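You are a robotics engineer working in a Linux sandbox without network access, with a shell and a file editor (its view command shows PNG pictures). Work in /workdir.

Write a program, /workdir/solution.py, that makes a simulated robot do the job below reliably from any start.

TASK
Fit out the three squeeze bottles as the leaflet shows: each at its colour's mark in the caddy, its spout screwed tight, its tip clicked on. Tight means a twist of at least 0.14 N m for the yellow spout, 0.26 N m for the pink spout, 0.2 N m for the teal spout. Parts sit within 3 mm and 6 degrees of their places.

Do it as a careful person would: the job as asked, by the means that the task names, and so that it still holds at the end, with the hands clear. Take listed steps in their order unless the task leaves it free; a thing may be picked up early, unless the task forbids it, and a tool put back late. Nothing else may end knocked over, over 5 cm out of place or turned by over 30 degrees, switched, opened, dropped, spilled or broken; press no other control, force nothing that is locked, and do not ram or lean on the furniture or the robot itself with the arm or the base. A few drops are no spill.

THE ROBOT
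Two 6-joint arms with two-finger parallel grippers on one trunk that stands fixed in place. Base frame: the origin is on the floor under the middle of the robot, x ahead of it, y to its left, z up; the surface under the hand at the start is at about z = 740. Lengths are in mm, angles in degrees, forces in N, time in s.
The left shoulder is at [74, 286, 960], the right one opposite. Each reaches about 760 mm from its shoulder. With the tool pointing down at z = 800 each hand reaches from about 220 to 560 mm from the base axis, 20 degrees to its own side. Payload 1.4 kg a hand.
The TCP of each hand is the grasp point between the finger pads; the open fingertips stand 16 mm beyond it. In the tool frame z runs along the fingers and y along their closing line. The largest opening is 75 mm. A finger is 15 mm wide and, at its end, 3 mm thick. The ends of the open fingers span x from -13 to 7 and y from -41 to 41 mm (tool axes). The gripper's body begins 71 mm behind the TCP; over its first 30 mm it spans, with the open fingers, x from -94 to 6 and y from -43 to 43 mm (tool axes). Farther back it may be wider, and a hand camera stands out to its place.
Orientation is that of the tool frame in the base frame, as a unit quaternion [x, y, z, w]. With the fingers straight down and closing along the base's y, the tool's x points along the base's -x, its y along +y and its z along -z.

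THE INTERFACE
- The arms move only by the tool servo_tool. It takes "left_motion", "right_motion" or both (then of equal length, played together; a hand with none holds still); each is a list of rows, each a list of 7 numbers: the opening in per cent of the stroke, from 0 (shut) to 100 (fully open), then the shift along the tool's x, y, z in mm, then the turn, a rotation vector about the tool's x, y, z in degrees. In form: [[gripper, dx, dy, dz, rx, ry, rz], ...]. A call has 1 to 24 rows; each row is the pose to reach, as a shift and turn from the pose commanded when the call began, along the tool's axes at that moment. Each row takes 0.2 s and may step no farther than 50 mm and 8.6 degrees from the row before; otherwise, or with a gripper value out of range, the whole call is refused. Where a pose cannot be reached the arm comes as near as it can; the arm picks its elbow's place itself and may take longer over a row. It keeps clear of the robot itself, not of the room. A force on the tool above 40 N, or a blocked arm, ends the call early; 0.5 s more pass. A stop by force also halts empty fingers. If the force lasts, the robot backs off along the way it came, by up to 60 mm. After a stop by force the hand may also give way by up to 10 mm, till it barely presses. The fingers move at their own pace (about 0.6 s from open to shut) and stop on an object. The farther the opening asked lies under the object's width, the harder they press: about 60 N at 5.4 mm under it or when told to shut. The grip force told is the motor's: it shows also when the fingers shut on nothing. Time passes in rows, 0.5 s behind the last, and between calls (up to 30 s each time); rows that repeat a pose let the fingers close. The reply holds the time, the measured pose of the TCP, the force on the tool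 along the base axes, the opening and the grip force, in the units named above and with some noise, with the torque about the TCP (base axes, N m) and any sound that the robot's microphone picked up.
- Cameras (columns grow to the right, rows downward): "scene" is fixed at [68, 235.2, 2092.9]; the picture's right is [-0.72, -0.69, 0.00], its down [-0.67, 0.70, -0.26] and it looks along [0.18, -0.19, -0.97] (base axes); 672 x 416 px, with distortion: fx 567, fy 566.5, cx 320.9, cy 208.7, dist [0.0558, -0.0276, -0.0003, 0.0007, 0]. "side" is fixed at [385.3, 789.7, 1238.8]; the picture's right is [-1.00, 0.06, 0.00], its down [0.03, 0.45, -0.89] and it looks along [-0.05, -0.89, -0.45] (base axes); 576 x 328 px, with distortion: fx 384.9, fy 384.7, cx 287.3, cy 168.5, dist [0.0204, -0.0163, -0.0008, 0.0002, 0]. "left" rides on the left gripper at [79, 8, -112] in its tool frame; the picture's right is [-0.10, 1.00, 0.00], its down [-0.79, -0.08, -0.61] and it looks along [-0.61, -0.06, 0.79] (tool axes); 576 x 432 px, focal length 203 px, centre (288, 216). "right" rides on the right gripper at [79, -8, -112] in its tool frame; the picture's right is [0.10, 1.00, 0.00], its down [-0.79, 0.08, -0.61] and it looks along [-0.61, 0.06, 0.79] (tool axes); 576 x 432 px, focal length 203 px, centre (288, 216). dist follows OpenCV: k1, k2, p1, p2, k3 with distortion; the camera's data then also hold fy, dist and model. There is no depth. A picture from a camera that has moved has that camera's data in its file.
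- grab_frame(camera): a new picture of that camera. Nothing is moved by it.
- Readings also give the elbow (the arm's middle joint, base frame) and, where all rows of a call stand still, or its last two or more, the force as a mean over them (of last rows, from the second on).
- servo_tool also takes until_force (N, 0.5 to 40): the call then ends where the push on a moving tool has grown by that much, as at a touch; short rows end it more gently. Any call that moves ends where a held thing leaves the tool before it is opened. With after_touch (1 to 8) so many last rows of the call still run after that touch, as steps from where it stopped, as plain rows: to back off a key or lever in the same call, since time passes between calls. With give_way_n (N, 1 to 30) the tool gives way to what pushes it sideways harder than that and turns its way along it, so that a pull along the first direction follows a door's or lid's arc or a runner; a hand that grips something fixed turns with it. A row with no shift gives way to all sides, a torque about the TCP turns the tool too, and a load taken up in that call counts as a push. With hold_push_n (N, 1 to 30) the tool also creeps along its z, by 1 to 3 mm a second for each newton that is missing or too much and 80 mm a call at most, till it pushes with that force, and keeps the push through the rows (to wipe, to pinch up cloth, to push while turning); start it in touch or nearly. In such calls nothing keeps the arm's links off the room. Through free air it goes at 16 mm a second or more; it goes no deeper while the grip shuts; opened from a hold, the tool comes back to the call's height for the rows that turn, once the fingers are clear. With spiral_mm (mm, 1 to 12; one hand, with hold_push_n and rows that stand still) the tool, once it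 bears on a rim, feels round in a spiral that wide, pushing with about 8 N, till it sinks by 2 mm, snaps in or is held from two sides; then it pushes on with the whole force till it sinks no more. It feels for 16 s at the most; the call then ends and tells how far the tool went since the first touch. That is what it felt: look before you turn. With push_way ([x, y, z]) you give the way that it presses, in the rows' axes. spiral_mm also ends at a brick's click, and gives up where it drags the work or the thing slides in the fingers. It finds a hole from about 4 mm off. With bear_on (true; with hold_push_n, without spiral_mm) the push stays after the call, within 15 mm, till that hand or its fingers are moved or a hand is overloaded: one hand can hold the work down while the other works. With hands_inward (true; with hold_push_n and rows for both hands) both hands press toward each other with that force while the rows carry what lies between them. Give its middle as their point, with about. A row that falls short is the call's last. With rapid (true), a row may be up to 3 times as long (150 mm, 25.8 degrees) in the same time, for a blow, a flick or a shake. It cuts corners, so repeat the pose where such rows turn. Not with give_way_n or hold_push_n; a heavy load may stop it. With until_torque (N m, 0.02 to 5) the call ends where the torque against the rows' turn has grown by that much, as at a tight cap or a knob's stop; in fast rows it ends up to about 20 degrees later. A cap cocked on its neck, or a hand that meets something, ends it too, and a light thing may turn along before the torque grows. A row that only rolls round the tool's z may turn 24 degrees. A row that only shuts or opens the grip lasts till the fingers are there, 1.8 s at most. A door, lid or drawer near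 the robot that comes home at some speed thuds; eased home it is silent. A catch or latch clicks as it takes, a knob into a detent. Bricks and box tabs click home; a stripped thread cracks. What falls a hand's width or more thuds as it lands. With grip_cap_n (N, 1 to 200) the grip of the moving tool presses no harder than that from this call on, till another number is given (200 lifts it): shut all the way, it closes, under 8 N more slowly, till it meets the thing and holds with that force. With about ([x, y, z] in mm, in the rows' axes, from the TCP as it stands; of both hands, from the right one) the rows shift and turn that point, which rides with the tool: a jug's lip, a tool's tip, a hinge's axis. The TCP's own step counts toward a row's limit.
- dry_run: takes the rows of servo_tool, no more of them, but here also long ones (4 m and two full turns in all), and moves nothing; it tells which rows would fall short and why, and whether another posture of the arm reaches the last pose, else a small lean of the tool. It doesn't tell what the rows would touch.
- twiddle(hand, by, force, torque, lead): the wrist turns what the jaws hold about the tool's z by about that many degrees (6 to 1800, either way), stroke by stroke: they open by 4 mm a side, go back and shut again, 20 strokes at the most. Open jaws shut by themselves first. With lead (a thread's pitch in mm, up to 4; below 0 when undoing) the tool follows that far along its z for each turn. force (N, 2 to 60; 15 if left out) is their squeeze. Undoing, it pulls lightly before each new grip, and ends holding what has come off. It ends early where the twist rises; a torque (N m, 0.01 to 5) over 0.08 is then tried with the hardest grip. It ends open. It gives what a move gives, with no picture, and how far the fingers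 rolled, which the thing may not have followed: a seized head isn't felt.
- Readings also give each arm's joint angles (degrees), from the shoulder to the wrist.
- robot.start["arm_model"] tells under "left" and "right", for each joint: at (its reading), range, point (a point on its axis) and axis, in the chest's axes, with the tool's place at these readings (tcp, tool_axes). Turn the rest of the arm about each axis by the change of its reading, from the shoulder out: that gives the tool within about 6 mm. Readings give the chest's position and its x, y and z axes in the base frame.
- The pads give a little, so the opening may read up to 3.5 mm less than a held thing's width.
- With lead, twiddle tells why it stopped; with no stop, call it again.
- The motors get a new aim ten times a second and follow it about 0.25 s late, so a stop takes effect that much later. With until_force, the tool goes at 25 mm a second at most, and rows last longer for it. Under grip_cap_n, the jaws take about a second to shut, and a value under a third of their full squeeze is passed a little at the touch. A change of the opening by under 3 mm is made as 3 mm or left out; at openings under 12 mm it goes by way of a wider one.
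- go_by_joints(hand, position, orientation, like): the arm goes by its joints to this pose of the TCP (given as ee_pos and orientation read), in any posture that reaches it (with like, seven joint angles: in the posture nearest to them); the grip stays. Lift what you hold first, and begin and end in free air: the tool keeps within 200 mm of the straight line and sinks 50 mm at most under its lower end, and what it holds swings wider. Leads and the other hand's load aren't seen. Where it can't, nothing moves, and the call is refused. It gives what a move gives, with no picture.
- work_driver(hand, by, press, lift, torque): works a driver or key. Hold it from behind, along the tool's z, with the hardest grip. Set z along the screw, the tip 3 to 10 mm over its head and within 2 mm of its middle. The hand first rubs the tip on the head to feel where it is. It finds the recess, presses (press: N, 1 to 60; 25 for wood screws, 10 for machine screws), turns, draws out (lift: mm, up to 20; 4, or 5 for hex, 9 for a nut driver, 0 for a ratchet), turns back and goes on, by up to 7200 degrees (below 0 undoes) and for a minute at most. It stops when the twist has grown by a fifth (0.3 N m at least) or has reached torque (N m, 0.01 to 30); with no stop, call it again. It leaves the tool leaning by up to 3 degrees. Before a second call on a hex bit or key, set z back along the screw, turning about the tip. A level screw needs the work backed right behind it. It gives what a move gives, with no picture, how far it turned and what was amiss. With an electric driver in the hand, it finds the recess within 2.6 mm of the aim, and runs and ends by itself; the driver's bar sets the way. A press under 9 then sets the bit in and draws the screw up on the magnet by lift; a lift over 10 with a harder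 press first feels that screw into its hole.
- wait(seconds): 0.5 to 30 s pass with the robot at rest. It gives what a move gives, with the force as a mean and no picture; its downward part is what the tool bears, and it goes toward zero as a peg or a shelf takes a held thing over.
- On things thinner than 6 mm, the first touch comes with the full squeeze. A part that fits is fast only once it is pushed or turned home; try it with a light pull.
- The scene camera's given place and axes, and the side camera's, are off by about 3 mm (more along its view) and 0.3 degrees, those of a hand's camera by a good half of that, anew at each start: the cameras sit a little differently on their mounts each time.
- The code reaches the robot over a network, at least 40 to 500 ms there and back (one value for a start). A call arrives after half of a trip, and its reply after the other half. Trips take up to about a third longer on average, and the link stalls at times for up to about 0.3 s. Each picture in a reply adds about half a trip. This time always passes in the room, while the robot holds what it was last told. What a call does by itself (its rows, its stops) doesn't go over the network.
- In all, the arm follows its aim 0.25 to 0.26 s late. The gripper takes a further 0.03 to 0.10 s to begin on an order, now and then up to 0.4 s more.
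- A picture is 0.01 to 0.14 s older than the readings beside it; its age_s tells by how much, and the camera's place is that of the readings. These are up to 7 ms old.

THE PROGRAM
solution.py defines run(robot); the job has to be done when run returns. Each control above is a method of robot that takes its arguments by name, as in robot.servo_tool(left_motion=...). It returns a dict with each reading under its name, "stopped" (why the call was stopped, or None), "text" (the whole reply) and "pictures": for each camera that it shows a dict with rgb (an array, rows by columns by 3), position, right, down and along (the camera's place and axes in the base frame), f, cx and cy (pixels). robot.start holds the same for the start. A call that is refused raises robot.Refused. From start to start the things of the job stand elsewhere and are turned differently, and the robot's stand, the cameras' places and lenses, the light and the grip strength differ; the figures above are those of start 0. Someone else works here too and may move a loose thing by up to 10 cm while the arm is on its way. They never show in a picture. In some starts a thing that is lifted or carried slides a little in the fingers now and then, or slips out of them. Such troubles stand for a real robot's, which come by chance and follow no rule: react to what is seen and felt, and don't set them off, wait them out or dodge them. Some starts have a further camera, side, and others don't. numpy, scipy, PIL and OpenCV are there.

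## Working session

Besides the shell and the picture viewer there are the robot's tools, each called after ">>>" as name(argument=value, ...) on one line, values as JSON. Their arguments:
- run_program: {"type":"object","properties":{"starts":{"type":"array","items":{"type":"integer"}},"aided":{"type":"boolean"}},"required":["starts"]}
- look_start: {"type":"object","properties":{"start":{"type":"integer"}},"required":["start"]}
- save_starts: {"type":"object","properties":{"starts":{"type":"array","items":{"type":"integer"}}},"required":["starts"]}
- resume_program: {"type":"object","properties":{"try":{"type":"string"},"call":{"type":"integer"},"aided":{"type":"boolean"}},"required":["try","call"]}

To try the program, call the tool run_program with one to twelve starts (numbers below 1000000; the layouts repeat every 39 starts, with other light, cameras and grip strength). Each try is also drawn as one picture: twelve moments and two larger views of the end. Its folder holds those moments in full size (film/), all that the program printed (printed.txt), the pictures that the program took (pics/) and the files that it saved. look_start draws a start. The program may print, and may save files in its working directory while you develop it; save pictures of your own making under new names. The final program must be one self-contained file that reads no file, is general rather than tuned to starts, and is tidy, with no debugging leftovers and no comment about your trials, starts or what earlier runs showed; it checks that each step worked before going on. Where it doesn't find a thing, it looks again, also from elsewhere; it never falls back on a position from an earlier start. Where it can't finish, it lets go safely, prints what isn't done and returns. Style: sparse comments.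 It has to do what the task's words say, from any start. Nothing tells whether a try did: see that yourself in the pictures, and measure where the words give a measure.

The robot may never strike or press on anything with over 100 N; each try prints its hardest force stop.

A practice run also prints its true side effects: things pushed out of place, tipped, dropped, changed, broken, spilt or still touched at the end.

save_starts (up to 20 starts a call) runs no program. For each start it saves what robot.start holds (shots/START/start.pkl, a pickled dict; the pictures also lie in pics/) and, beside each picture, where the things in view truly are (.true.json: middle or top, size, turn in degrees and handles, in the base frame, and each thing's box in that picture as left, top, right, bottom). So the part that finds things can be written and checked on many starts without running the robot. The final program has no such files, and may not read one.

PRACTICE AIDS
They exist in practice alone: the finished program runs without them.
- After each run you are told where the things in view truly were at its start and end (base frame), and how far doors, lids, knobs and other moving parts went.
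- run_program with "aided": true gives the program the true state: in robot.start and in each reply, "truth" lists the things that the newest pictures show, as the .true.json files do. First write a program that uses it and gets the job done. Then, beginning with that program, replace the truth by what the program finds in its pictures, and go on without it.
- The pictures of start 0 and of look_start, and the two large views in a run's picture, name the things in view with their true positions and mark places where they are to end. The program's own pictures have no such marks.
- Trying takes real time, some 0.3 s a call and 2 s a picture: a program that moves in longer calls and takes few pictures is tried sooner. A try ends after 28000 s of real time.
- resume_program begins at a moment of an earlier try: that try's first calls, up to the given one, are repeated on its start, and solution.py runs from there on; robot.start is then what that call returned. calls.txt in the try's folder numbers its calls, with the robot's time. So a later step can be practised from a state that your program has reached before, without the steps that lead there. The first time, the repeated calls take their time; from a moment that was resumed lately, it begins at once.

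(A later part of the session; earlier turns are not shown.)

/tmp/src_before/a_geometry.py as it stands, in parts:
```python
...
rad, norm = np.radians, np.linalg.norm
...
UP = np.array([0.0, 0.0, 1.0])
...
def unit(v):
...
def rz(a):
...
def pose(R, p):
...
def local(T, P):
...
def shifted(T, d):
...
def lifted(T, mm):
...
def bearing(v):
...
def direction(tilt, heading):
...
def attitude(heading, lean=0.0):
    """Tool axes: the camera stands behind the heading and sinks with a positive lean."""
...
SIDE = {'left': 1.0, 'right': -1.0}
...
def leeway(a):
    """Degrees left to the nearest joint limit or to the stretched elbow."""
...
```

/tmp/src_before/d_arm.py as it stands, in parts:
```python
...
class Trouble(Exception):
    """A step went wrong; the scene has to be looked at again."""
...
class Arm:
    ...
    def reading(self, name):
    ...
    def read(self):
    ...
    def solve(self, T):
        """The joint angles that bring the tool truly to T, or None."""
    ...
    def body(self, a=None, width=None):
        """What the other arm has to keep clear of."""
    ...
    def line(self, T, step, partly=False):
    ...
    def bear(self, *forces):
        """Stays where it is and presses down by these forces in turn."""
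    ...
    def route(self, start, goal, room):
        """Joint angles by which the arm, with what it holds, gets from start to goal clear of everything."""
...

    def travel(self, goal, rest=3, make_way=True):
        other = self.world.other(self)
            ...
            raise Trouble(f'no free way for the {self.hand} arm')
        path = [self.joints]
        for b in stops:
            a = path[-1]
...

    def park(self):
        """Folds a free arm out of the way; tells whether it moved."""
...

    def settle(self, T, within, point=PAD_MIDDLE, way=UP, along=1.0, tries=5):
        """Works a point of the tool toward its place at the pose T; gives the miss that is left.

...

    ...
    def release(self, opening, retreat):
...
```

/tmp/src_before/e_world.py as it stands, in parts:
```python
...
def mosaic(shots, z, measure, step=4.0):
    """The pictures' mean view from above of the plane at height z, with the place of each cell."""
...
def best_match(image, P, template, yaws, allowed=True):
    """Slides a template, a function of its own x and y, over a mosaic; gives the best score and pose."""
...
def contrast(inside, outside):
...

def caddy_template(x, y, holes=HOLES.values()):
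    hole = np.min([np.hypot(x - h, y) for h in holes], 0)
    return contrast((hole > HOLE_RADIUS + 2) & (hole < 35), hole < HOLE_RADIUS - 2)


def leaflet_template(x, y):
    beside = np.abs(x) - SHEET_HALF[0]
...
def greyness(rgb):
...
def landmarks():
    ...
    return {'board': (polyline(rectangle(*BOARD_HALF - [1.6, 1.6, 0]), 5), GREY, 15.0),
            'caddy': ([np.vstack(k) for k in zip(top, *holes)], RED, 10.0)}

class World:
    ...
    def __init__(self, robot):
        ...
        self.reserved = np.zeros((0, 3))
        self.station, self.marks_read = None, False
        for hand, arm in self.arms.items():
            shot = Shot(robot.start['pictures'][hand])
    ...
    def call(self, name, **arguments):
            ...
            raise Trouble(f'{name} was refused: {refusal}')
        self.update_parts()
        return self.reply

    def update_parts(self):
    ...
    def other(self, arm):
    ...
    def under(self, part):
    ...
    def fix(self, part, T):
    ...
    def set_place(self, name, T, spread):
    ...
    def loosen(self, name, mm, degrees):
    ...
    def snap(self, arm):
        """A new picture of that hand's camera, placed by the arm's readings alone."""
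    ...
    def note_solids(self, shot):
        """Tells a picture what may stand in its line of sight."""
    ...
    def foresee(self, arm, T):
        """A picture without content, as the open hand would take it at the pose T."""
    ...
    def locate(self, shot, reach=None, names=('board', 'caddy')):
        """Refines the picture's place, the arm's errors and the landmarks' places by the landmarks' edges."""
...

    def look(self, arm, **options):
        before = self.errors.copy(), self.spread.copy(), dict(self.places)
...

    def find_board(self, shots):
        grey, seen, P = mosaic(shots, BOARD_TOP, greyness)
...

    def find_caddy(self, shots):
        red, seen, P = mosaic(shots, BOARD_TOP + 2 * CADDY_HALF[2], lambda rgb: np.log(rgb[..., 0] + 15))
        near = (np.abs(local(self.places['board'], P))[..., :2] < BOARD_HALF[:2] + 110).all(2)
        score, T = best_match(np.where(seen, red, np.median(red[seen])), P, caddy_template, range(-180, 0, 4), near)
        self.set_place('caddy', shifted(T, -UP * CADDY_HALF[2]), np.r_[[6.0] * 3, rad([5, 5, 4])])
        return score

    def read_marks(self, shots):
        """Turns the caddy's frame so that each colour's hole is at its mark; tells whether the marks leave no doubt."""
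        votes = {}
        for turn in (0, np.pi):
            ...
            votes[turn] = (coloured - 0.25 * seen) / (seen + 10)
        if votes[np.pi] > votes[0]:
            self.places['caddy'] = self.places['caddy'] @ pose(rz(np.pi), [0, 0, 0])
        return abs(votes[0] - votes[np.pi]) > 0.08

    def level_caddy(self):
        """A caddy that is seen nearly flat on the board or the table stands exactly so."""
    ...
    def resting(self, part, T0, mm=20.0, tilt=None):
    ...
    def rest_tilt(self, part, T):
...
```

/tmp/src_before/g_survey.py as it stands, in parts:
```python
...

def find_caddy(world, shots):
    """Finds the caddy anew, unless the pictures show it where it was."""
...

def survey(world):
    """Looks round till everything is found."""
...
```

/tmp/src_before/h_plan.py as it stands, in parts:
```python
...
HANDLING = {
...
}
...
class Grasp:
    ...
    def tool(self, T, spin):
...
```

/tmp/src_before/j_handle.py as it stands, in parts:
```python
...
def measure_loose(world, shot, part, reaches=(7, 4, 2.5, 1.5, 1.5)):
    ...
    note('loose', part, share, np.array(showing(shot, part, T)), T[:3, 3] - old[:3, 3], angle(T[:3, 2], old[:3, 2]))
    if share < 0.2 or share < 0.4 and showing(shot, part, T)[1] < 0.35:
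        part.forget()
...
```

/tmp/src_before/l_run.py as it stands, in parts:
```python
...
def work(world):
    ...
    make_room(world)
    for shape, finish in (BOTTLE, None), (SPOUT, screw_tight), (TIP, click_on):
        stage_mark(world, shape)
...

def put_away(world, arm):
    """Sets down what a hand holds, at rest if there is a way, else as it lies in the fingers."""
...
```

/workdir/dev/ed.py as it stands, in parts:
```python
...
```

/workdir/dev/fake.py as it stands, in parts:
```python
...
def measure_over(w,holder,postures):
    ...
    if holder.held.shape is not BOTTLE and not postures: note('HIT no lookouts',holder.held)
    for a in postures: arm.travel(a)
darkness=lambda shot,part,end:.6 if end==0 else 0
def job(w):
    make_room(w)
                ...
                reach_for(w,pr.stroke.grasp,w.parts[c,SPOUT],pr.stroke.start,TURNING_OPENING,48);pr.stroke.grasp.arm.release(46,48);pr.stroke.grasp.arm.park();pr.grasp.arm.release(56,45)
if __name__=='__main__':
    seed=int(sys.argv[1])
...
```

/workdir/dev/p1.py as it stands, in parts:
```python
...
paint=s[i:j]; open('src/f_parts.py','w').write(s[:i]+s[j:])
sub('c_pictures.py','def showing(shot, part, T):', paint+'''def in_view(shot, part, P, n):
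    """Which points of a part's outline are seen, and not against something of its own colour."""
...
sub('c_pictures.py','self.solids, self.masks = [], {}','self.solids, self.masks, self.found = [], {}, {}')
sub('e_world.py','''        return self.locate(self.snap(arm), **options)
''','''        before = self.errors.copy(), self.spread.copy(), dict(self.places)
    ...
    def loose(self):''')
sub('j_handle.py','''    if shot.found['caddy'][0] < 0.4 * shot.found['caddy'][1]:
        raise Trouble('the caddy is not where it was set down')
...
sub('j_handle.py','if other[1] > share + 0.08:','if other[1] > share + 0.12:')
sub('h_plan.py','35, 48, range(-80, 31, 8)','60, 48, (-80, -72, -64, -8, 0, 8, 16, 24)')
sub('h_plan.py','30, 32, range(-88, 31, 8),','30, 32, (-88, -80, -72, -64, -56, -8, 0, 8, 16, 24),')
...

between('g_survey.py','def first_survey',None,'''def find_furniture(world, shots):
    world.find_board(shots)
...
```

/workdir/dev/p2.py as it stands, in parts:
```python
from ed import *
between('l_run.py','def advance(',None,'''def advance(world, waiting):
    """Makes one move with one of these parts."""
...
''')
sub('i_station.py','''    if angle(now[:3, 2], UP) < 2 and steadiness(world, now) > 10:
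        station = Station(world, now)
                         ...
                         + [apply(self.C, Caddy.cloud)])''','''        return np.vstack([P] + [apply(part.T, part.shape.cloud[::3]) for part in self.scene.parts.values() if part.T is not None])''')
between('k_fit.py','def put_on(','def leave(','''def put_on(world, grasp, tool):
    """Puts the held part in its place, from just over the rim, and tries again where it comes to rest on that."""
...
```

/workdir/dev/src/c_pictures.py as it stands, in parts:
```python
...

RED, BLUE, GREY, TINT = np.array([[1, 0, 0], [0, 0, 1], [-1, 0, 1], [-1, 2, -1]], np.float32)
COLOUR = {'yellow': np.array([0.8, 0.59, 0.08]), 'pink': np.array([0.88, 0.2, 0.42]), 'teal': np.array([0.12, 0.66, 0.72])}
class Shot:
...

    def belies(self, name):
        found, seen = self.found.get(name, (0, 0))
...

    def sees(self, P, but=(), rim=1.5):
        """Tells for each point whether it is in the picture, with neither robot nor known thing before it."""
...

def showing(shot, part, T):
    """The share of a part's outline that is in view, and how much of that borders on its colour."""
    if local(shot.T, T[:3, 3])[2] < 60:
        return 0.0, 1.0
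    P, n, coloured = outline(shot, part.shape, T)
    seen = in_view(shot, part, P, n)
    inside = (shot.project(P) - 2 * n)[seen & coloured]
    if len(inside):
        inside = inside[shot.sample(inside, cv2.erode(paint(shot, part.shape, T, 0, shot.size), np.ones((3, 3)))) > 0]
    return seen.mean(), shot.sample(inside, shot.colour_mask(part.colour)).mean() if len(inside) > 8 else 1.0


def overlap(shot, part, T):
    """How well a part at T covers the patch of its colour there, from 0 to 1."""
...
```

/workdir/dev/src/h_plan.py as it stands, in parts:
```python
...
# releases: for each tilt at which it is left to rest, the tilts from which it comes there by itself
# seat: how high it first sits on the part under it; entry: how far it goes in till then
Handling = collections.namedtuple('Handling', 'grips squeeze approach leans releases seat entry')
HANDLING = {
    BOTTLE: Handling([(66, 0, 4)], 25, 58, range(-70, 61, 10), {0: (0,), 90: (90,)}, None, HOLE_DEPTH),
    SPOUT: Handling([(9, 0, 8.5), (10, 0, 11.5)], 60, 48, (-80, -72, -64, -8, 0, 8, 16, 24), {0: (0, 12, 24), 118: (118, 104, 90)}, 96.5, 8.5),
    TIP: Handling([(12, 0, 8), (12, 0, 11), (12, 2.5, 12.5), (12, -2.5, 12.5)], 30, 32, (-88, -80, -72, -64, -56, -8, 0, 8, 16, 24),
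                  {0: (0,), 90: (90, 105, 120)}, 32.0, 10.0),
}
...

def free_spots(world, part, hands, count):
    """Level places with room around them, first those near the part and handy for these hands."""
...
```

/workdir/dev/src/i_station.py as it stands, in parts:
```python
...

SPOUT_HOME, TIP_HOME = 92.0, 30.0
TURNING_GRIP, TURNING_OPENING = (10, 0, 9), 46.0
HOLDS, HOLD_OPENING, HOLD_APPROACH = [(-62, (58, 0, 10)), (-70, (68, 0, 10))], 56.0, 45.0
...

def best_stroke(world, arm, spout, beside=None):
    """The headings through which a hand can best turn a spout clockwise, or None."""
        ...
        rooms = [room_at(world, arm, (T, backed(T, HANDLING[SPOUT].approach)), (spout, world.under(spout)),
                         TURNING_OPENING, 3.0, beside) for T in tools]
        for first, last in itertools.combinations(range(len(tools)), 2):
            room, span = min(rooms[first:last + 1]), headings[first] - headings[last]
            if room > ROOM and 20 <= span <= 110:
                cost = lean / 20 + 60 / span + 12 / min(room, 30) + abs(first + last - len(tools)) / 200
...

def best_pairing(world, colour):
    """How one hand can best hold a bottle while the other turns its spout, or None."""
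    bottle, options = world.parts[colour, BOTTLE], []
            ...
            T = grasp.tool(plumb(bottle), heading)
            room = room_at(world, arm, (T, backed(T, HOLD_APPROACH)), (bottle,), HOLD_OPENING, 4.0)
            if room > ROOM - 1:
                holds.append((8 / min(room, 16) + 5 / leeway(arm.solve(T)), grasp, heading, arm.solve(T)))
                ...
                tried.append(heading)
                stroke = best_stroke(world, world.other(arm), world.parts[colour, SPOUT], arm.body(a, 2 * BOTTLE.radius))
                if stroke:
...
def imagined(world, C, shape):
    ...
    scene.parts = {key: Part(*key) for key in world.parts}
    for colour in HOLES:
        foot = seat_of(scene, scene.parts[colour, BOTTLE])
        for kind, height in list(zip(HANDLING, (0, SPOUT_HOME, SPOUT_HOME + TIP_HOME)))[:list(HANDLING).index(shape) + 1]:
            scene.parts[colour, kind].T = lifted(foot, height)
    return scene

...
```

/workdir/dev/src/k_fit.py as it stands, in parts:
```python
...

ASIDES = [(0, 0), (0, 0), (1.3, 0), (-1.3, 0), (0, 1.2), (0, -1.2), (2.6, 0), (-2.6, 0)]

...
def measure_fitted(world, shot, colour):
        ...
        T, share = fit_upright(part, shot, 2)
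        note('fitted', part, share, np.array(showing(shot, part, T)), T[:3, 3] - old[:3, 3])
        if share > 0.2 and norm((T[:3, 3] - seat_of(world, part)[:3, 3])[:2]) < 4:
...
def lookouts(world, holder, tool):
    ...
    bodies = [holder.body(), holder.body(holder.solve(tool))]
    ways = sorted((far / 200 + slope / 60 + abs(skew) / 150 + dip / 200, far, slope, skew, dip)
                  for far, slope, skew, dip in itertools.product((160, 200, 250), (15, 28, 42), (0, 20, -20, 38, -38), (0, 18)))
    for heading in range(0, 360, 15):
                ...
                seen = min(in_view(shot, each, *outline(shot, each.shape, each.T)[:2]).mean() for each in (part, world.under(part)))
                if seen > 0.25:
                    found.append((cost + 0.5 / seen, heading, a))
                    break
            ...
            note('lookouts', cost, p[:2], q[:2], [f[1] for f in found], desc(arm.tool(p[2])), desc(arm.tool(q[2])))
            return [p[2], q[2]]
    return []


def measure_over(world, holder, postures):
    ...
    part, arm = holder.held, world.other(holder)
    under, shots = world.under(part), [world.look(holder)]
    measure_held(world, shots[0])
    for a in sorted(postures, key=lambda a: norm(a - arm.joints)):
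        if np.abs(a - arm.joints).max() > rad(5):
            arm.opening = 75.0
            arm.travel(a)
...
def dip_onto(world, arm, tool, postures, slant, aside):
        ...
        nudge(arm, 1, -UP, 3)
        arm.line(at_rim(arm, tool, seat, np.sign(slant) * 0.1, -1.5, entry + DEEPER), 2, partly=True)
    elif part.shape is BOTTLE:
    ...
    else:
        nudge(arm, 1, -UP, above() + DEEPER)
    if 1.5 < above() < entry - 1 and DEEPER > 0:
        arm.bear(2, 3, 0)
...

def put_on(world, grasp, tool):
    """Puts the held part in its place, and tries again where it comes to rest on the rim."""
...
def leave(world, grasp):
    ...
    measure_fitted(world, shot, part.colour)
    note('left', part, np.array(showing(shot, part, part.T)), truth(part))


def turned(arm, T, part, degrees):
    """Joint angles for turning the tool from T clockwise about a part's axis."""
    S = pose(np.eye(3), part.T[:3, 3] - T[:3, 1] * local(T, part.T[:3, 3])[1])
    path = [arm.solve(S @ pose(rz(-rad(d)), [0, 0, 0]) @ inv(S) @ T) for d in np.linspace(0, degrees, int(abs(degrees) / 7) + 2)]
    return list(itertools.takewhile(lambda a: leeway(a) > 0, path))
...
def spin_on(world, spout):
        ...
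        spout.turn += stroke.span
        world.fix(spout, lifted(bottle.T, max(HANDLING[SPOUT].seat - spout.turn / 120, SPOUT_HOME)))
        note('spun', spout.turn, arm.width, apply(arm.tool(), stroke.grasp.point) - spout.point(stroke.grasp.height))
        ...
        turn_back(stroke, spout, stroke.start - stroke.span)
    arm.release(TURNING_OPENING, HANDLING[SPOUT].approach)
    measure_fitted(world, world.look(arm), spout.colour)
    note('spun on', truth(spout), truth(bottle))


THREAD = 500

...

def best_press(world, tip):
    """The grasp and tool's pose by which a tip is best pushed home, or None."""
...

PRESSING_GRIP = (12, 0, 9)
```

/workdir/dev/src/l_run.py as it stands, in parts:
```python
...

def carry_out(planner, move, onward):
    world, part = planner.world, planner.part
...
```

View /workdir/v1.png

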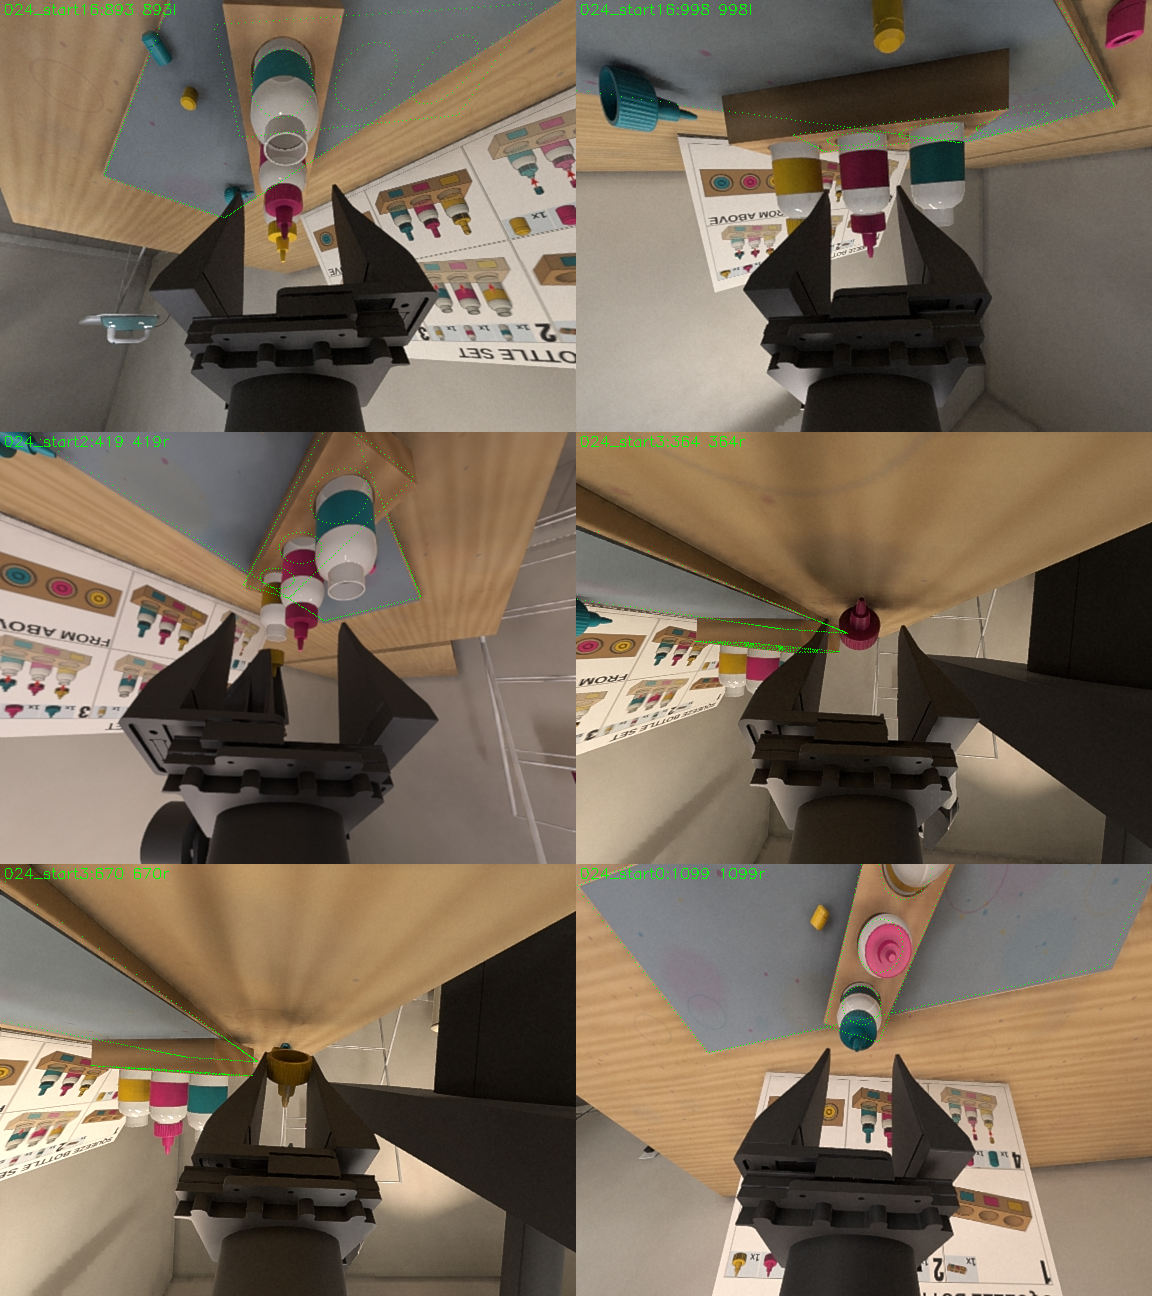

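```bash
cd /workdir/dev; cp -r src src_old3; cat > p3.py <<'E'
from ed import *
# caddy alarms
sub('e_world.py',"zip(top, *holes)], RED, 10.0)}","zip(top, *holes)], WOOD, 12.0)}")
sub('c_pictures.py',"RED, BLUE, GREY, TINT = np.array([[1, 0, 0], [0, 0, 1], [-1, 0, 1], [-1, 2, -1]], np.float32)",
 "RED, BLUE, GREY, WOOD, TINT = np.array([[1, 0, 0], [0, 0, 1], [-1, 0, 1], [1.5, 0, -1], [-1, 2, -1]], np.float32)")
between('c_pictures.py',"    def belies(self, name):","    def sees(","")
between('e_world.py',"    def look(self, arm, **options):","    def find_board(",'''    def remember(self):
        return self.errors.copy(), self.spread.copy(), dict(self.places)

    def restore(self, memory):
        self.errors[:], self.spread, self.places = memory
        self.update_parts()

    def look(self, arm, **options):
        """A new picture, placed by the landmarks in it."""
        before = self.remember()
        shot = self.locate(self.snap(arm), **options)
        found, seen = shot.found.get('caddy', (0, 0))
        if seen > 50 and found < (0.1 if self.fitted() else 0.25) * seen and unit(local(self.places['caddy'], shot.eye))[2] > 0.35:
            note('belied', found, seen)
            self.restore(before)
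            raise Trouble('the caddy is not where it was')
        return shot

''')
sub('e_world.py',"def caddy_template(x, y, holes=HOLES.values()):\n    hole = np.min([np.hypot(x - h, y) for h in holes], 0)","def caddy_template(x, y):\n    hole = np.min([np.hypot(x - h, y) for h in HOLES.values()], 0)")
sub('e_world.py',"def leaflet_template(","""def block_template(x, y):
    beyond = np.maximum(np.abs(x) - CADDY_HALF[0], np.abs(y) - CADDY_HALF[1])
    return contrast((beyond < 0) & (beyond > -12), (beyond > 12) & (beyond < 36))


def leaflet_template(""")
between('e_world.py',"    def find_caddy(self, shots):","    def read_marks(",'''    def find_caddy(self, shots):
        """An empty caddy shows by its holes, a filled one as wood on the board."""
        measure, template = ((lambda rgb: -greyness(rgb), block_template) if self.fitted() else
                             (lambda rgb: np.log(rgb[..., 0] + 15), caddy_template))
        image, seen, P = mosaic(shots, BOARD_TOP + 2 * CADDY_HALF[2], measure)
        near = (np.abs(local(self.places['board'], P))[..., :2] < BOARD_HALF[:2] + 110).all(2)
        _, T = best_match(np.where(seen, image, np.median(image[seen])), P, template, range(-180, 0, 4), near)
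        self.set_place('caddy', shifted(T, -UP * CADDY_HALF[2]), np.r_[[6.0] * 3, rad([5, 5, 4])])

''')
sub('e_world.py',"""        if votes[np.pi] > votes[0]:
            self.places['caddy'] = self.places['caddy'] @ pose(rz(np.pi), [0, 0, 0])
""","""        if votes[np.pi] > votes[0]:
            self.places['caddy'] = self.places['caddy'] @ pose(rz(np.pi), [0, 0, 0])
            self.update_parts()
""")
between('g_survey.py',"def find_caddy(world, shots):","def survey(",'''def fit_caddy(world, shots):
    """Moves the caddy onto the edges near it; gives the share of its outline that they show."""
    for shot in shots + shots:
        world.locate(shot, reach=8)
    found, seen = np.sum([shot.found['caddy'] for shot in shots], 0)
    note('  caddy check', found, seen)
    return found / (seen + 1)


def find_caddy(world, shots):
    """Finds the caddy anew, unless the pictures show it about where it was."""
    share, kept = -1.0, None
    if world.places['caddy'] is not None:
        before = world.remember()
        world.loosen('caddy', 5, 4)
        share, kept = fit_caddy(world, shots), world.remember()
        if share > 0.35:
            return
        world.restore(before)
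    world.find_caddy(shots)
    if fit_caddy(world, shots) < share + 0.1:
        return world.restore(kept)
    world.station, world.marks_read = None, False
    world.level_caddy()


def confirmed(shots, part, T):
    """How much of a part at T shows its colour; 0.5 where the pictures hardly show that place."""
    _, probed, coloured = np.sum([showing(shot, part, T) for shot in shots], 0)
    return (coloured + 3) / (probed + 6)


def check_parts(world, shots):
    """Forgets the parts that are not where they were, and notes those that have come into their places."""
    for part in world.parts.values():
        supported = part.shape is BOTTLE or world.under(part).on_caddy is not None
        if part.T is not None and part.on_caddy is None:
            part.T, _ = fit_part(part, part.T, shots, world.resting(part, part.T, 3, world.rest_tilt(part, part.T)), (3, 2, 1.5))
        if part.T is not None: note('  check', part, confirmed(shots, part, part.T))
        if part.T is not None and (confirmed(shots, part, part.T) < 0.35 or part.on_caddy is not None and not supported):
            part.forget()
        if part.T is None and supported:
            T = max(seat_of(world, part), home_of(world, part), key=lambda T: confirmed(shots, part, T))
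            note('  check seat', part, confirmed(shots, part, T))
            if confirmed(shots, part, T) > 0.65:
                world.fix(part, T)
        for shot in shots:
            world.note_solids(shot)


''')
between('c_pictures.py',"def showing(shot, part, T):","def overlap(",'''def showing(shot, part, T):
    """The share of a part's outline that is in view, how many pixels just inside should show its colour, and how many do."""
    if local(shot.T, T[:3, 3])[2] < 60:
        return 0.0, 0, 0
    P, n, coloured = outline(shot, part.shape, T)
    seen = in_view(shot, part, P, n)
    inside = (shot.project(P) - 2 * n)[seen & coloured]
    if len(inside):
        inside = inside[shot.sample(inside, cv2.erode(paint(shot, part.shape, T, 0, shot.size), np.ones((3, 3)))) > 0]
    return seen.mean(), len(inside), shot.sample(inside, shot.colour_mask(part.colour)).sum() if len(inside) else 0


''')
sub('j_handle.py',"share < 0.4 and showing(shot, part, T)[1] < 0.35:","share < 0.4 and confirmed([shot], part, T) < 0.35:")
sub('j_handle.py',"np.array(showing(shot, part, T)), T[:3, 3]","confirmed([shot], part, T), T[:3, 3]")
sub('k_fit.py',"np.array(showing(shot, part, T)), T[:3, 3]","confirmed([shot], part, T), T[:3, 3]")
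# heights
sub('h_plan.py',"# seat: how high it first sits on the part under it; entry: how far it goes in till then\nHandling = collections.namedtuple('Handling', 'grips squeeze approach leans releases seat entry')",
 "# seat, home: how high it sits on the part under it, at first and in the end; entry: how far it goes in till it sits\nHandling = collections.namedtuple('Handling', 'grips squeeze approach leans releases seat home entry')")
sub('h_plan.py',"{0: (0,), 90: (90,)}, None, HOLE_DEPTH)","{0: (0,), 90: (90,)}, 0.0, 0.0, HOLE_DEPTH)")
sub('h_plan.py',"96.5, 8.5)","96.5, 92.0, 8.5)")
sub('h_plan.py',"32.0, 10.0)","32.0, 30.0, 10.0)")
sub('h_plan.py',"def free_spots(",'''def home_of(world, part):
    return lifted(seat_of(world, part), HANDLING[part.shape].home - HANDLING[part.shape].seat)


def free_spots(''')
sub('i_station.py',"SPOUT_HOME, TIP_HOME = 92.0, 30.0\n","")
between('i_station.py',"    for colour in HOLES:\n        foot = seat_of(scene","    return scene","""    for part in scene.parts.values():
        if list(HANDLING).index(part.shape) <= list(HANDLING).index(shape):
            part.T = home_of(scene, part)
""")
sub('i_station.py',"def best_stroke(world, arm, spout, beside=None):","def best_stroke(world, arm, spout, beside=None, slack=0.0):")
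sub('i_station.py',"TURNING_OPENING, 3.0, beside) for T in tools]","TURNING_OPENING - 2 * slack, 3.0 - slack, beside) + slack for T in tools]")
sub('i_station.py',"if room > ROOM and 20 <= span <= 110:","if room > ROOM and 20 - 4 * slack <= span <= 110:")
sub('i_station.py','''def best_pairing(world, colour):
    """How one hand can best hold a bottle while the other turns its spout, or None."""''','''def best_pairing(world, colour, slack=0.0):
    """How one hand can best hold a bottle while the other turns its spout, or None; slack comes off all margins."""''')
sub('i_station.py',"(bottle,), HOLD_OPENING, 4.0)\n","(bottle,), HOLD_OPENING - 2 * slack, 4.0 - slack) + slack\n")
sub('i_station.py',"arm.body(a, 2 * BOTTLE.radius))","arm.body(a, 2 * BOTTLE.radius), slack)")
sub('e_world.py',"        self.update_parts()\n        return self.reply","        self.heard += str(self.reply.get('heard') or '')\n        self.update_parts()\n        return self.reply")
sub('e_world.py',"self.station, self.marks_read = None, False\n        for hand","self.station, self.marks_read, self.heard = None, False, ''\n        for hand")
# putting on
sub('k_fit.py',"""    under, shots = world.under(part), [world.look(holder)]
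    measure_held(world, shots[0])
""","""    under, shots = world.under(part), [world.look(holder)]
    measure_held(world, shots[0])
    if part.shape is BOTTLE:
        return
""")
sub('k_fit.py',"""            return [p[2], q[2]]
    return []""","""            return [p[2], q[2]]
    note('few lookouts', len(found))
    return list(itertools.islice((a for _, _, a in sorted(found, key=lambda f: f[0])[:4] if arm.route(arm.joints, a, 7)), 1))""")
between('k_fit.py',"    if 1.5 < above() < entry - 1 and DEEPER > 0:","def put_on(",'''    if 1.5 < above() < entry - 1:
        arm.bear(2, 3, 0)
    note('  dipped', above(), (part.T[:3, 3] - seat[:3, 3])[:2])
    world.loosen('caddy', 1.5, 1)
    if postures:
        measure_over(world, arm, [world.other(arm).joints])
        seat = seat_of(world, part)
    note('put', part, 'slant', slant, 'left', above(), (part.T[:3, 3] - seat[:3, 3])[:2], truth(part), truth(world.under(part)))
    if above() < 0.5 * entry and norm((part.T[:3, 3] - seat[:3, 3])[:2]) < 5:
        return True
    arm.line(lifted(arm.tool(), entry + 7 - above()), 4, partly=True)
    return False


''')
sub('k_fit.py',"entry + DEEPER)","entry + 1)")
sub('k_fit.py',"above() + DEEPER)","above() + 1)")
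sub('k_fit.py',"note('left', part, np.array(showing(shot, part, part.T)), truth(part))","note('left', part, confirmed([shot], part, part.T), truth(part))")
sub('k_fit.py',"max(HANDLING[SPOUT].seat - spout.turn / 120, SPOUT_HOME)))","max(HANDLING[SPOUT].seat - spout.turn / 120, HANDLING[SPOUT].home)))")
sub('k_fit.py',"""    arm.release(TURNING_OPENING, HANDLING[SPOUT].approach)
    measure_fitted(world, world.look(arm), spout.colour)
    note('spun on'""","""    arm.release(TURNING_OPENING, HANDLING[SPOUT].approach)
    world.loosen('caddy', 3, 2)
    measure_fitted(world, world.look(arm), spout.colour)
    note('spun on'""")
between('k_fit.py',"THREAD = 500","def best_press(",'''def twist_felt(world):
    """The twist about the upright that both hands feel."""
    return min(abs(arm.reading('ft_torque')[2]) for arm in world.arms.values())


def tighten(world, spout):
    """One hand holds the bottle while the other turns the spout, till both feel well over its twist."""
    slack, pairing = 0.0, best_pairing(world, spout.colour)
    if not pairing:
        slack, pairing = 2.5, best_pairing(world, spout.colour, 2.5)
    if not pairing:
        raise Trouble(f'the hands cannot both get at the {spout}')
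    bottle, stroke, goal = world.under(spout), pairing.stroke, TWIST[spout.colour] + TWIST_MARGIN
    holder, arm = pairing.grasp.arm, stroke.grasp.arm
    note('PAIR', spout.colour, slack, pairing.cost, holder.hand, pairing.heading, pairing.grasp.lean, stroke.grasp.lean, stroke.start, stroke.span)
    reach_for(world, pairing.grasp, bottle, pairing.heading, HOLD_OPENING - 2 * slack, HOLD_APPROACH)
    grip_fitted(pairing.grasp, bottle, 35)
    reach_for(world, stroke.grasp, spout, stroke.start, TURNING_OPENING - 2 * slack, HANDLING[SPOUT].approach)
    for _ in range(int(THREAD / stroke.span) + 3):
        grip_fitted(stroke.grasp, spout, 60)
        path, twist = turned(arm, arm.tool(), spout, stroke.span, 3.0), 0.0
        while path and twist < goal:
            count = int((goal - twist) / 0.07) + 1
            arm.follow(path[:count], rest=2, learn=False)
            path, twist = path[count:], twist_felt(world)
            note('  twist', twist, arm.reading('ft_torque')[2], holder.reading('ft_torque')[2], len(path))
        arm.bear(0)
        if twist >= goal:
            break
        turn_back(stroke, spout, stroke.start - stroke.span)
    arm.release(TURNING_OPENING - 2 * slack, HANDLING[SPOUT].approach)
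    arm.park()
    holder.release(HOLD_OPENING - 2 * slack, HOLD_APPROACH)
    world.loosen('caddy', 3, 2)
    shot = world.look(holder)
    measure_fitted(world, shot, spout.colour)
    gap = standing_off(world, shot, spout)
    note('tightened', twist, gap, world.heard, truth(spout), truth(bottle))
    if twist < goal or gap > 3:
        raise Trouble(f'the {spout} does not come tight')


def screw_tight(world, spout):
    if spout.turn < THREAD:
        spin_on(world, spout)
    tighten(world, spout)


def standing_off(world, shot, part):
    """How far a part sits above its home on the one under it, as seen from the side."""
    rises = []
    for each in world.under(part), part:
        T, share = fit_part(each, each.T, [shot], lambda T: np.r_[(T[:3, 3] - each.T[:3, 3]) / [0.5, 0.5, 6], T[:2, 2] / 0.02],
                            (8, 5, 3, 2, 1.5), 0.05)
        rises.append(T[2, 3] - home_of(world, each)[2, 3] if share > 0.2 else 0.0)
        note('  rise', each, share, rises[-1])
    return rises[1] - rises[0]


''')
sub('k_fit.py',"def turned(arm, T, part, degrees):","def turned(arm, T, part, degrees, step=7.0):")
sub('k_fit.py',"int(abs(degrees) / 7) + 2)]","int(abs(degrees) / step) + 2)]")
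sub('k_fit.py',"PRESSING_GRIP = (12, 0, 9)\n",'''def click_on(world, tip):
    """Grips a tip from above and pushes it down, harder and harder, till it clicks."""
    press = best_press(world, tip)
    if not press:
        raise Trouble(f'no hand can push the {tip} home')
    _, grasp, heading = press
    arm, world.heard = grasp.arm, ''
    reach_for(world, grasp, tip, heading, PRESSING_OPENING, HANDLING[TIP].approach)
    grip_fitted(grasp, tip, 60)
    z0 = arm.tool()[:3, 3]; note('PRESS', arm.hand, grasp.lean, heading, truth(tip), truth(world.under(tip)))
    for push in range(6, 39, 4):
        arm.bear(push - 2, push)
        F = force(arm); world.snap(arm); note('  press', push, arm.tool()[:3, 3] - z0, F.round(), arm.width, world.heard, truth(tip), truth(world.under(tip)))
        if 'click' in world.heard:
            break
    arm.bear(push / 2, 0)
    arm.release(PRESSING_OPENING, HANDLING[TIP].approach)
    world.fix(tip, home_of(world, tip))
    shot = world.look(arm)
    note('pressed', standing_off(world, shot, tip), truth(tip), truth(world.under(tip)))
''')
sub('k_fit.py',"ASIDES = [","THREAD, TWIST_MARGIN = 500, 0.18\nPRESSING_GRIP, PRESSING_OPENING = (12, 0, 9), 24.0\nASIDES = [")
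sub('l_run.py',"def carry_out(","ROUNDS = 14\n\n\ndef carry_out(")
E
python p3.py
cat > e5.py <<'E'
job = run
def run(robot):
    rec = Recorder(robot)
    try: job(rec)
    except Exception: note(traceback.format_exc()[-700:])
    finally: rec.save(); save_notes()
ROUNDS = 5
_tighten, _click = tighten, click_on
def tighten(w, s): dump(w, 'spun_' + s.colour); _tighten(w, s)
def click_on(w, s): dump(w, 'tip_' + s.colour); _click(w, s)
E
cat > e7.py <<'E'
_work = work
def work(w):
    if not hasattr(w, 'only'): w.only = list(HOLES)[int(abs(w.places['board'][0, 3]) * 10) % 3]; note('ONLY', w.only)
    for p in w.parts.values():
        if p.colour != w.only: p.done = True
    _work(w)
ROUNDS = 4
E
python build.py debug.py e5.py e7.py; grep -rn "heard" ../runs/*/notes.txt ../runs/*/printed.txt | head -3 | cut -c1-250
python - <<'E'
import re
s=open('/workdir/dev/fake.py').read()
s=s[:s.index("def job(w):")]+'''standing_off=lambda *a:0.
confirmed=lambda *a:1.
twist_felt=lambda w:1.
force=lambda a:np.zeros(3)
stage_mark=lambda *a:None
def job(w):
    w.marks_read=True;w.reply=dict(w.reply);work(w)
'''+s[s.index("if __name__"):]
s=s.replace("    for a in postures: arm.travel(a)","    if len(postures)==1 and postures[0] is not arm.joints: note('HIT one lookout',holder.held)\n    for a in postures: arm.travel(a)")
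open('/workdir/dev/fake.py','w').write(s)
E
(timeout 500 python fake.py 1 0 1 2 3 4 5 > out/a.txt 2>&1 &  timeout 500 python fake.py 1 6 7 8 9 10 11 > out/b.txt 2>&1; wait); cat out/a.txt out/b.txt | cut -c1-260
```

```text
2706 lines
0 ok cpu 58 rows 5325 pics 159 (array([379, -25, 767]), -22, np.float64(3.9)) pb pbL0 ybL0 tbL20 psL-64 ys ysL-64 tsR-64 pt ptR-56 yt ytR-56 ttR-56 []
1 ok cpu 51 rows 5328 pics 159 (array([410,  54, 767]), 22, np.float64(3.7)) pt tt pb pbL-40 ybL-10 tbL0 psR-64 ysR-64 ts tsL8 ptR-56 ytL-80 ttL-56 []
2 ok cpu 49 rows 5188 pics 154 (array([449,  40, 767]), -158, np.float64(4.3)) yt tt pbL10 ybL10 tbR-40 psR-72 ysR-64 tsR-64 pt ptR-56 ytL16 ttL-56 []
3 ok cpu 54 rows 5541 pics 164 (array([460,  55, 767]), -158, np.float64(4.7)) yt tt pb pbL-40 ybL20 tbL-10 psL-72 ys ysL16 tsR-72 pt ptR-56 ytL-56 ttL-56 []
4 ok cpu 42 rows 4913 pics 150 (array([443, -59, 767]), 99, np.float64(4.1)) pt yt pbL20 ybR-20 tbL-60 ps psL-64 ysR-64 tsR-64 ptR-56 ytR-56 ttR-56 []
5 ok cpu 57 rows 5176 pics 156 (array([400,  39, 767]), -158, np.float64(3.9)) pt yt tt pbL-40 ybL0 tbL60 psR-72 ysR-64 ts tsL0 ptR-56 ytR-56 ttR-56 ['HIT no lookouts teal spout']
6 ok cpu 53 rows 5350 pics 161 (array([370, -70, 767]), 158, np.float64(3.5)) ps ts pt tt pbL10 ybL20 tbL0 psR-64 ys ysR-64 tsR0 ptL-56 ytL-56 ttL-56 ['HIT no lookouts teal spout']
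7 FAIL the hands cannot both get at the pink spout cpu 63 rows 1728 pics 64 (array([369,  54, 767]), -158, np.float64(3.5)) pt yt pt pbL0 ybL0 tbL-20 psR-64 []
8 FAIL no free way for the left arm cpu 37 rows 3959 pics 114 (array([468, -70, 767]), -76, np.float64(5.4)) yt pb pbR-40 ybL0 tbR40 ps psR8 ysR-64 tsR-72 ptL-80 []
9 ok cpu 50 rows 5273 pics 159 (array([439,  40, 767]), -158, np.float64(4.3)) yt tt pbL10 ybL10 tbL-10 psR-64 ys ysL16 ts tsR8 ptL-64 ytR-64 ttL-56 []
10 FAIL the hands cannot both get at the pink spout cpu 25 rows 1416 pics 53 (array([379,  10, 767]), 22, np.float64(4.0)) yt pbL0 ybL-10 tbL0 psR-80 []
11 ok cpu 60 rows 5292 pics 157 (array([380, -54, 767]), -30, np.float64(3.7)) pt tt pbL10 ybL0 tbL20 ps psR0 ys ysR0 tsR-64 ptL-56 yt ytL-56 ttL-56 ['HIT no lookouts pink spout', 'HIT no lookouts yellow spout']
```

```bash
cd /workdir/dev; cat > p3.py <<'E'
from ed import *
between('k_fit.py',"def screw_tight(world, spout):","def standing_off(","")
between('l_run.py',"    for shape, finish in (BOTTLE, None)","def put_away(",'''    for shape, finish in (BOTTLE, None), (SPOUT, tighten), (TIP, click_on):
        stage_mark(world, shape)
        parts = [part for part in world.parts.values() if part.shape is shape and not part.done]
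        while waiting := [part for part in parts if part.on_caddy is None]:
            try:
                advance(world, waiting)
            except Shifted as trouble:
                note('SHIFTED', trouble)
        for part in parts:
            if shape is SPOUT and part.turn < THREAD:
                spin_on(world, part)
            if finish:
                finish(world, part)
            part.done = True


''')
E
python p3.py; tail -4 out/f1_8.txt | cut -c1-200; cat > t38.py <<'E'
import sys;sys.argv=['x']
exec(open('/workdir/dev/fake.py').read().split("if __name__")[0])
_lo=lookouts
def lookouts(w,holder,tool):
    arm,part=w.other(holder),holder.held;bodies=[holder.body(),holder.body(holder.solve(tool))];out=[]
    for heading in range(0,360,15):
        best=[0,-99,0,0]
        for far,slope,skew,dip in itertools.product((160,200,250),(15,28,42),(0,20,-20,38,-38),(0,18)):
            R=attitude(heading+skew,52-slope+dip);T=pose(R,part.point(0)-far*direction(90+slope,heading)-R@arm.camera[:3,3]);a=arm.solve(T)
            if leeway(a)>4:
                best[0]+=1;g=min(w.gap(arm,a,opening=75,beside=b) for b in bodies);best[1]=max(best[1],round(g))
                if g>16:
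                    shot=w.foresee(arm,T);s=[in_view(shot,e,*outline(shot,e.shape,e.T)[:2]).mean() for e in (part,w.under(part))]
                    if min(s)>min(best[2:]): best[2:]=np.round(s,2)
        if best[0]: out.append((heading,*map(float,best)))
    print(part,holder.hand,desc(holder.tool()),round(bearing(holder.tool()[:3,1])-90),out)
    return _lo(w,holder,tool)
w,rng=scene(11,1);w.rows=w.pics=0;job(w)
E
timeout 550 python t38.py 2>&1 | cut -c1-600
```

```text
  dipped -0.95 [-0.8  1.4]
put pink tip slant 0 left -0.95 [-0.8  1.4]  
left pink tip 1.00 
NO WAY [-67.4  67.6 -37.7 -29.8  79.6 -89.6] [ 40.   0.   0. -10.   0.   0.]
pink spout right [375 -49 892] l-15 40 [(0, 87.0, -9.0, 0.0, 0.0), (15, 69.0, -16.0, 0.0, 0.0), (30, 34.0, -19.0, 0.0, 0.0), (45, 5.0, -16.0, 0.0, 0.0), (60, 1.0, -62.0, 0.0, 0.0), (210, 2.0, -61.0, 0.0, 0.0), (225, 26.0, -38.0, 0.0, 0.0), (240, 56.0, -25.0, 0.0, 0.0), (255, 81.0, -21.0, 0.0, 0.0), (270, 90.0, 10.0, 0.0, 0.0), (285, 90.0, 20.0, 0.06, 0.63), (300, 90.0, 25.0, 0.19, 0.48), (315, 90.0, 13.0, 0.0, 0.0), (330, 90.0, 3.0, 0.0, 0.0), (345, 90.0, -7.0, 0.0, 0.0)]
yellow spout right [321 -19 892] l-15 50 [(0, 85.0, -15.0, 0.0, 0.0), (15, 69.0, -17.0, 0.0, 0.0), (30, 54.0, -17.0, 0.0, 0.0), (45, 29.0, -25.0, 0.0, 0.0), (60, 10.0, -26.0, 0.0, 0.0), (75, 2.0, -50.0, 0.0, 0.0), (90, 1.0, -59.0, 0.0, 0.0), (105, 1.0, -64.0, 0.0, 0.0), (150, 1.0, -57.0, 0.0, 0.0), (165, 1.0, -53.0, 0.0, 0.0), (180, 3.0, -49.0, 0.0, 0.0), (195, 10.0, -47.0, 0.0, 0.0), (210, 28.0, -30.0, 0.0, 0.0), (225, 52.0, -15.0, 0.0, 0.0), (240, 68.0, -16.0, 0.0, 0.0), (255, 83.0, -25.0, 0.0, 0.0), (270, 89.0, -20.0, 0.0, 0.0), (285, 90.0, 2.0, 0.0, 0.0), (300, 90.0, 21.0, 0.06, 0.62), (31
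teal spout right [432 -88 889] l-49 -79 [(0, 74.0, 30.0, 0.67, 0.42), (15, 42.0, 19.0, 0.25, 0.6), (30, 3.0, -19.0, 0.0, 0.0), (240, 18.0, 70.0, 0.77, 0.7), (255, 55.0, 70.0, 0.8, 0.68), (270, 80.0, 69.0, 0.7, 0.68), (285, 84.0, 59.0, 0.69, 0.69), (300, 87.0, 44.0, 0.6, 0.51), (315, 88.0, 48.0, 0.59, 0.36), (330, 87.0, 41.0, 0.46, 0.3), (345, 83.0, 34.0, 0.71, 0.33)]
pink tip left [386 -45 920] l-55 60 [(0, 89.0, 29.0, 0.73, 1.0), (15, 90.0, 33.0, 0.74, 1.0), (30, 90.0, 41.0, 0.69, 1.0), (45, 90.0, 48.0, 0.64, 1.0), (60, 90.0, 56.0, 0.62, 1.0), (75, 89.0, 52.0, 0.64, 1.0), (90, 82.0, 56.0, 0.68, 1.0), (105, 67.0, 70.0, 0.75, 1.0), (120, 49.0, 70.0, 0.73, 1.0), (135, 28.0, 62.0, 0.72, 0.88), (150, 9.0, -7.0, 0.0, 0.0), (165, 3.0, -25.0, 0.0, 0.0), (180, 1.0, -22.0, 0.0, 0.0), (195, 1.0, -23.0, 0.0, 0.0), (270, 1.0, -15.0, 0.0, 0.0), (285, 9.0, -15.0, 0.0, 0.0), (300, 24.0, -14.0, 0.0, 0.0), (315, 47.0, 6.0, 0.0, 0.0), (330, 68.0, 20.0, 0.57, 1.0), (345, 83.
yellow tip left [332 -14 920] l-55 60 [(0, 85.0, 18.0, 0.72, 1.0), (15, 90.0, 23.0, 0.74, 1.0), (30, 90.0, 28.0, 0.67, 1.0), (45, 90.0, 35.0, 0.63, 1.0), (60, 90.0, 47.0, 0.62, 1.0), (75, 90.0, 54.0, 0.64, 1.0), (90, 87.0, 49.0, 0.68, 1.0), (105, 75.0, 53.0, 0.75, 1.0), (120, 60.0, 61.0, 0.73, 1.0), (135, 42.0, 62.0, 0.72, 0.79), (150, 23.0, 5.0, 0.0, 0.0), (165, 8.0, -17.0, 0.0, 0.0), (180, 3.0, -22.0, 0.0, 0.0), (195, 1.0, -23.0, 0.0, 0.0), (255, 1.0, -23.0, 0.0, 0.0), (270, 1.0, -15.0, 0.0, 0.0), (285, 6.0, -15.0, 0.0, 0.0), (300, 18.0, -14.0, 0.0, 0.0), (315, 38.0, -7.0, 0.0, 0.0), (330, 5
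teal tip left [423 -90 920] l-55 -160 [(0, 90.0, 1.0, 0.0, 0.0), (15, 90.0, -9.0, 0.0, 0.0), (30, 90.0, -2.0, 0.0, 0.0), (45, 90.0, 19.0, 0.0, 0.0), (60, 90.0, 45.0, 0.27, 0.6), (75, 87.0, 54.0, 0.33, 1.0), (90, 74.0, 70.0, 0.47, 1.0), (105, 55.0, 71.0, 0.62, 1.0), (120, 31.0, 64.0, 0.7, 1.0), (135, 10.0, 33.0, 0.69, 1.0), (150, 1.0, -3.0, 0.0, 0.0), (165, 1.0, -4.0, 0.0, 0.0), (285, 5.0, 2.0, 0.0, 0.0), (300, 24.0, 32.0, 0.57, 1.0), (315, 52.0, 38.0, 0.43, 0.86), (330, 76.0, 36.0, 0.26, 0.74), (345, 88.0, 14.0, 0.0, 0.0)]
```

```bash
cd /workdir/dev; cat > p3.py <<'E'
from ed import *
between('d_arm.py',"    def travel(self, goal, rest=3, make_way=True):","        path = [self.joints]\n",'''    def travel(self, goal):
        stops = self.route(self.joints, goal, 18)
        if not stops and self.world.other(self).park(insist=False):
            stops = self.route(self.joints, goal, 18)
        stops = stops or self.route(self.joints, goal, 7)
        if not stops:
            note('NO WAY', np.degrees(self.joints), np.degrees(goal))
            raise Trouble(f'no free way for the {self.hand} arm')
        self.pass_through(stops, 3)

    def pass_through(self, stops, rest):
''')
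between('d_arm.py',"    def park(self):","    def settle(",'''    def park(self, insist=True):
        """Folds a free arm out of the way, after the other one if need be; tells whether it moved."""
        goal = rad([40 * SIDE[self.hand], 0, 0, -10, 0, 0])
        if self.engaged or np.abs(self.joints - goal).max() < rad(5):
            return False
        stops = self.route(self.joints, goal, 18)
        if not stops and insist and self.world.other(self).park(insist=False):
            return self.park(insist=False)
        stops = stops or self.route(self.joints, goal, 7)
        if stops:
            self.pass_through(stops, 1)
        return bool(stops)

''')
sub('k_fit.py',"itertools.product((160, 200, 250), (15, 28, 42), (0, 20, -20, 38, -38), (0, 18)))","itertools.product((160, 200, 250, 320), (8, 18, 30, 42), (0, 20, -20, 38, -38), (0, 18)))")
sub('k_fit.py',"ways = sorted((far / 200 + slope / 60 +","ways = sorted((far / 200 + abs(slope - 18) / 60 +")
sub('k_fit.py',"if seen > 0.25:\n                    found","if seen > 0.15:\n                    found")
E
python p3.py; (timeout 560 python fake.py 1 11 8 5 > out/a.txt 2>&1 &  timeout 560 python fake.py 1 6 7 10 > out/b.txt 2>&1; wait); cat out/a.txt out/b.txt | cut -c1-260; grep -h "lookouts" out/f1_11.txt out/f1_6.txt | cut -c1-200 | sed 's/np.float64//g'
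```

```text
11 ok cpu 66 rows 5617 pics 163 (array([380, -54, 767]), -30, np.float64(3.7)) pt tt pbL10 ybL0 tbL20 ps psR0 ys ysR0 tsR-64 ptL-56 yt ytL-56 ttL-56 []
8 ok cpu 43 rows 5158 pics 150 (array([468, -70, 767]), -76, np.float64(5.4)) yt pb pbR-40 ybL0 tbR40 ps psR8 ysR-64 tsR-72 ptL-80 ytR16 ttR-72 []
5 ok cpu 65 rows 5282 pics 159 (array([400,  39, 767]), -158, np.float64(3.9)) pt yt tt pbL-40 ybL0 tbL60 psR-72 ysR-64 ts tsL0 ptR-56 ytR-56 ttR-56 []
6 ok cpu 54 rows 5479 pics 164 (array([370, -70, 767]), 158, np.float64(3.5)) ps ts pt tt pbL10 ybL20 tbL0 psR-64 ys ysR-64 tsR0 ptL-56 ytL-56 ttL-56 []
7 ok cpu 93 rows 5651 pics 164 (array([369,  54, 767]), -158, np.float64(3.5)) pt yt pt pbL0 ybL0 tbL-20 psR-64 ys ysL8 tsR-64 ptR-56 ytL-56 tt ttR-56 []
10 ok cpu 47 rows 5022 pics 144 (array([379,  10, 767]), 22, np.float64(4.0)) yt pbL0 ybL-10 tbL0 psR-80 ysR-72 tsR-72 ptL-80 ytR-56 ttL-64 []
lookouts 9.46 ((3.3235714285714284), 240) ((3.4485714285714284), 315) [240, 255, 270, 285, 300, 315] [548  89 895] l44 [288 140 926] l34
lookouts 9.13 ((2.7434848484848486), 225) ((3.630967741935484), 285) [225, 240, 255, 270, 285, 300] [525  71 895] l43 [201  96 928] l61
lookouts 6.70 ((1.7426470588235294), 240) ((2.0816352201257864), 300) [0, 15, 240, 255, 270, 285, 300, 315, 330, 345] [457 -25 889] l34 [471  -6 877] l34
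lookouts 6.06 ((1.7777777777777777), 30) ((1.7241379310344827), 105) [0, 15, 30, 45, 60, 75, 90, 105, 120, 135, 330, 345] [321 -79 916] l34 [ 388 -118  916] l34
lookouts 6.25 ((1.6988235294117646), 45) ((1.8233333333333335), 120) [0, 15, 30, 45, 60, 75, 90, 105, 120, 135, 150] [309 -29 945] l52 [346 -75 958] l51
lookouts 7.12 ((2.208505747126437), 90) ((1.781594202898551), 135) [60, 75, 90, 105, 120, 135, 300, 315, 330] [ 505 -133  904] l34 [517 -68 904] l34
lookouts 6.70 ((1.7372262773722627), 240) ((2.0900546448087436), 300) [225, 240, 255, 270, 285, 300, 315, 330, 345] [388 -14 886] l34 [421   2 918] l52
lookouts 6.59 ((1.7426470588235294), 240) ((1.950655737704918), 300) [0, 240, 255, 270, 285, 300, 315, 330, 345] [446 -37 886] l34 [394 -54 930] l52
lookouts 9.92 ((2.804630872483221), 225) ((3.905964912280702), 270) [225, 240, 255, 270, 285, 300] [508  40 938] l61 [221 160 923] l34
lookouts 6.09 ((1.8076923076923077), 30) ((1.7241379310344827), 105) [0, 15, 30, 45, 60, 75, 90, 105, 120, 135, 330, 345] [314 -93 917] l34 [ 377 -130  917] l34
lookouts 6.20 ((1.7512500000000002), 15) ((1.8076923076923077), 90) [0, 15, 30, 45, 60, 75, 90, 105, 120, 135, 330, 345] [ 404 -176  904] l34 [ 419 -153  917] l34
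lookouts 6.09 ((1.6666666666666667), 45) ((1.7241379310344827), 105) [0, 15, 30, 45, 60, 75, 90, 105, 120, 135, 150] [291 -56 904] l34 [ 320 -107  917] l34
```

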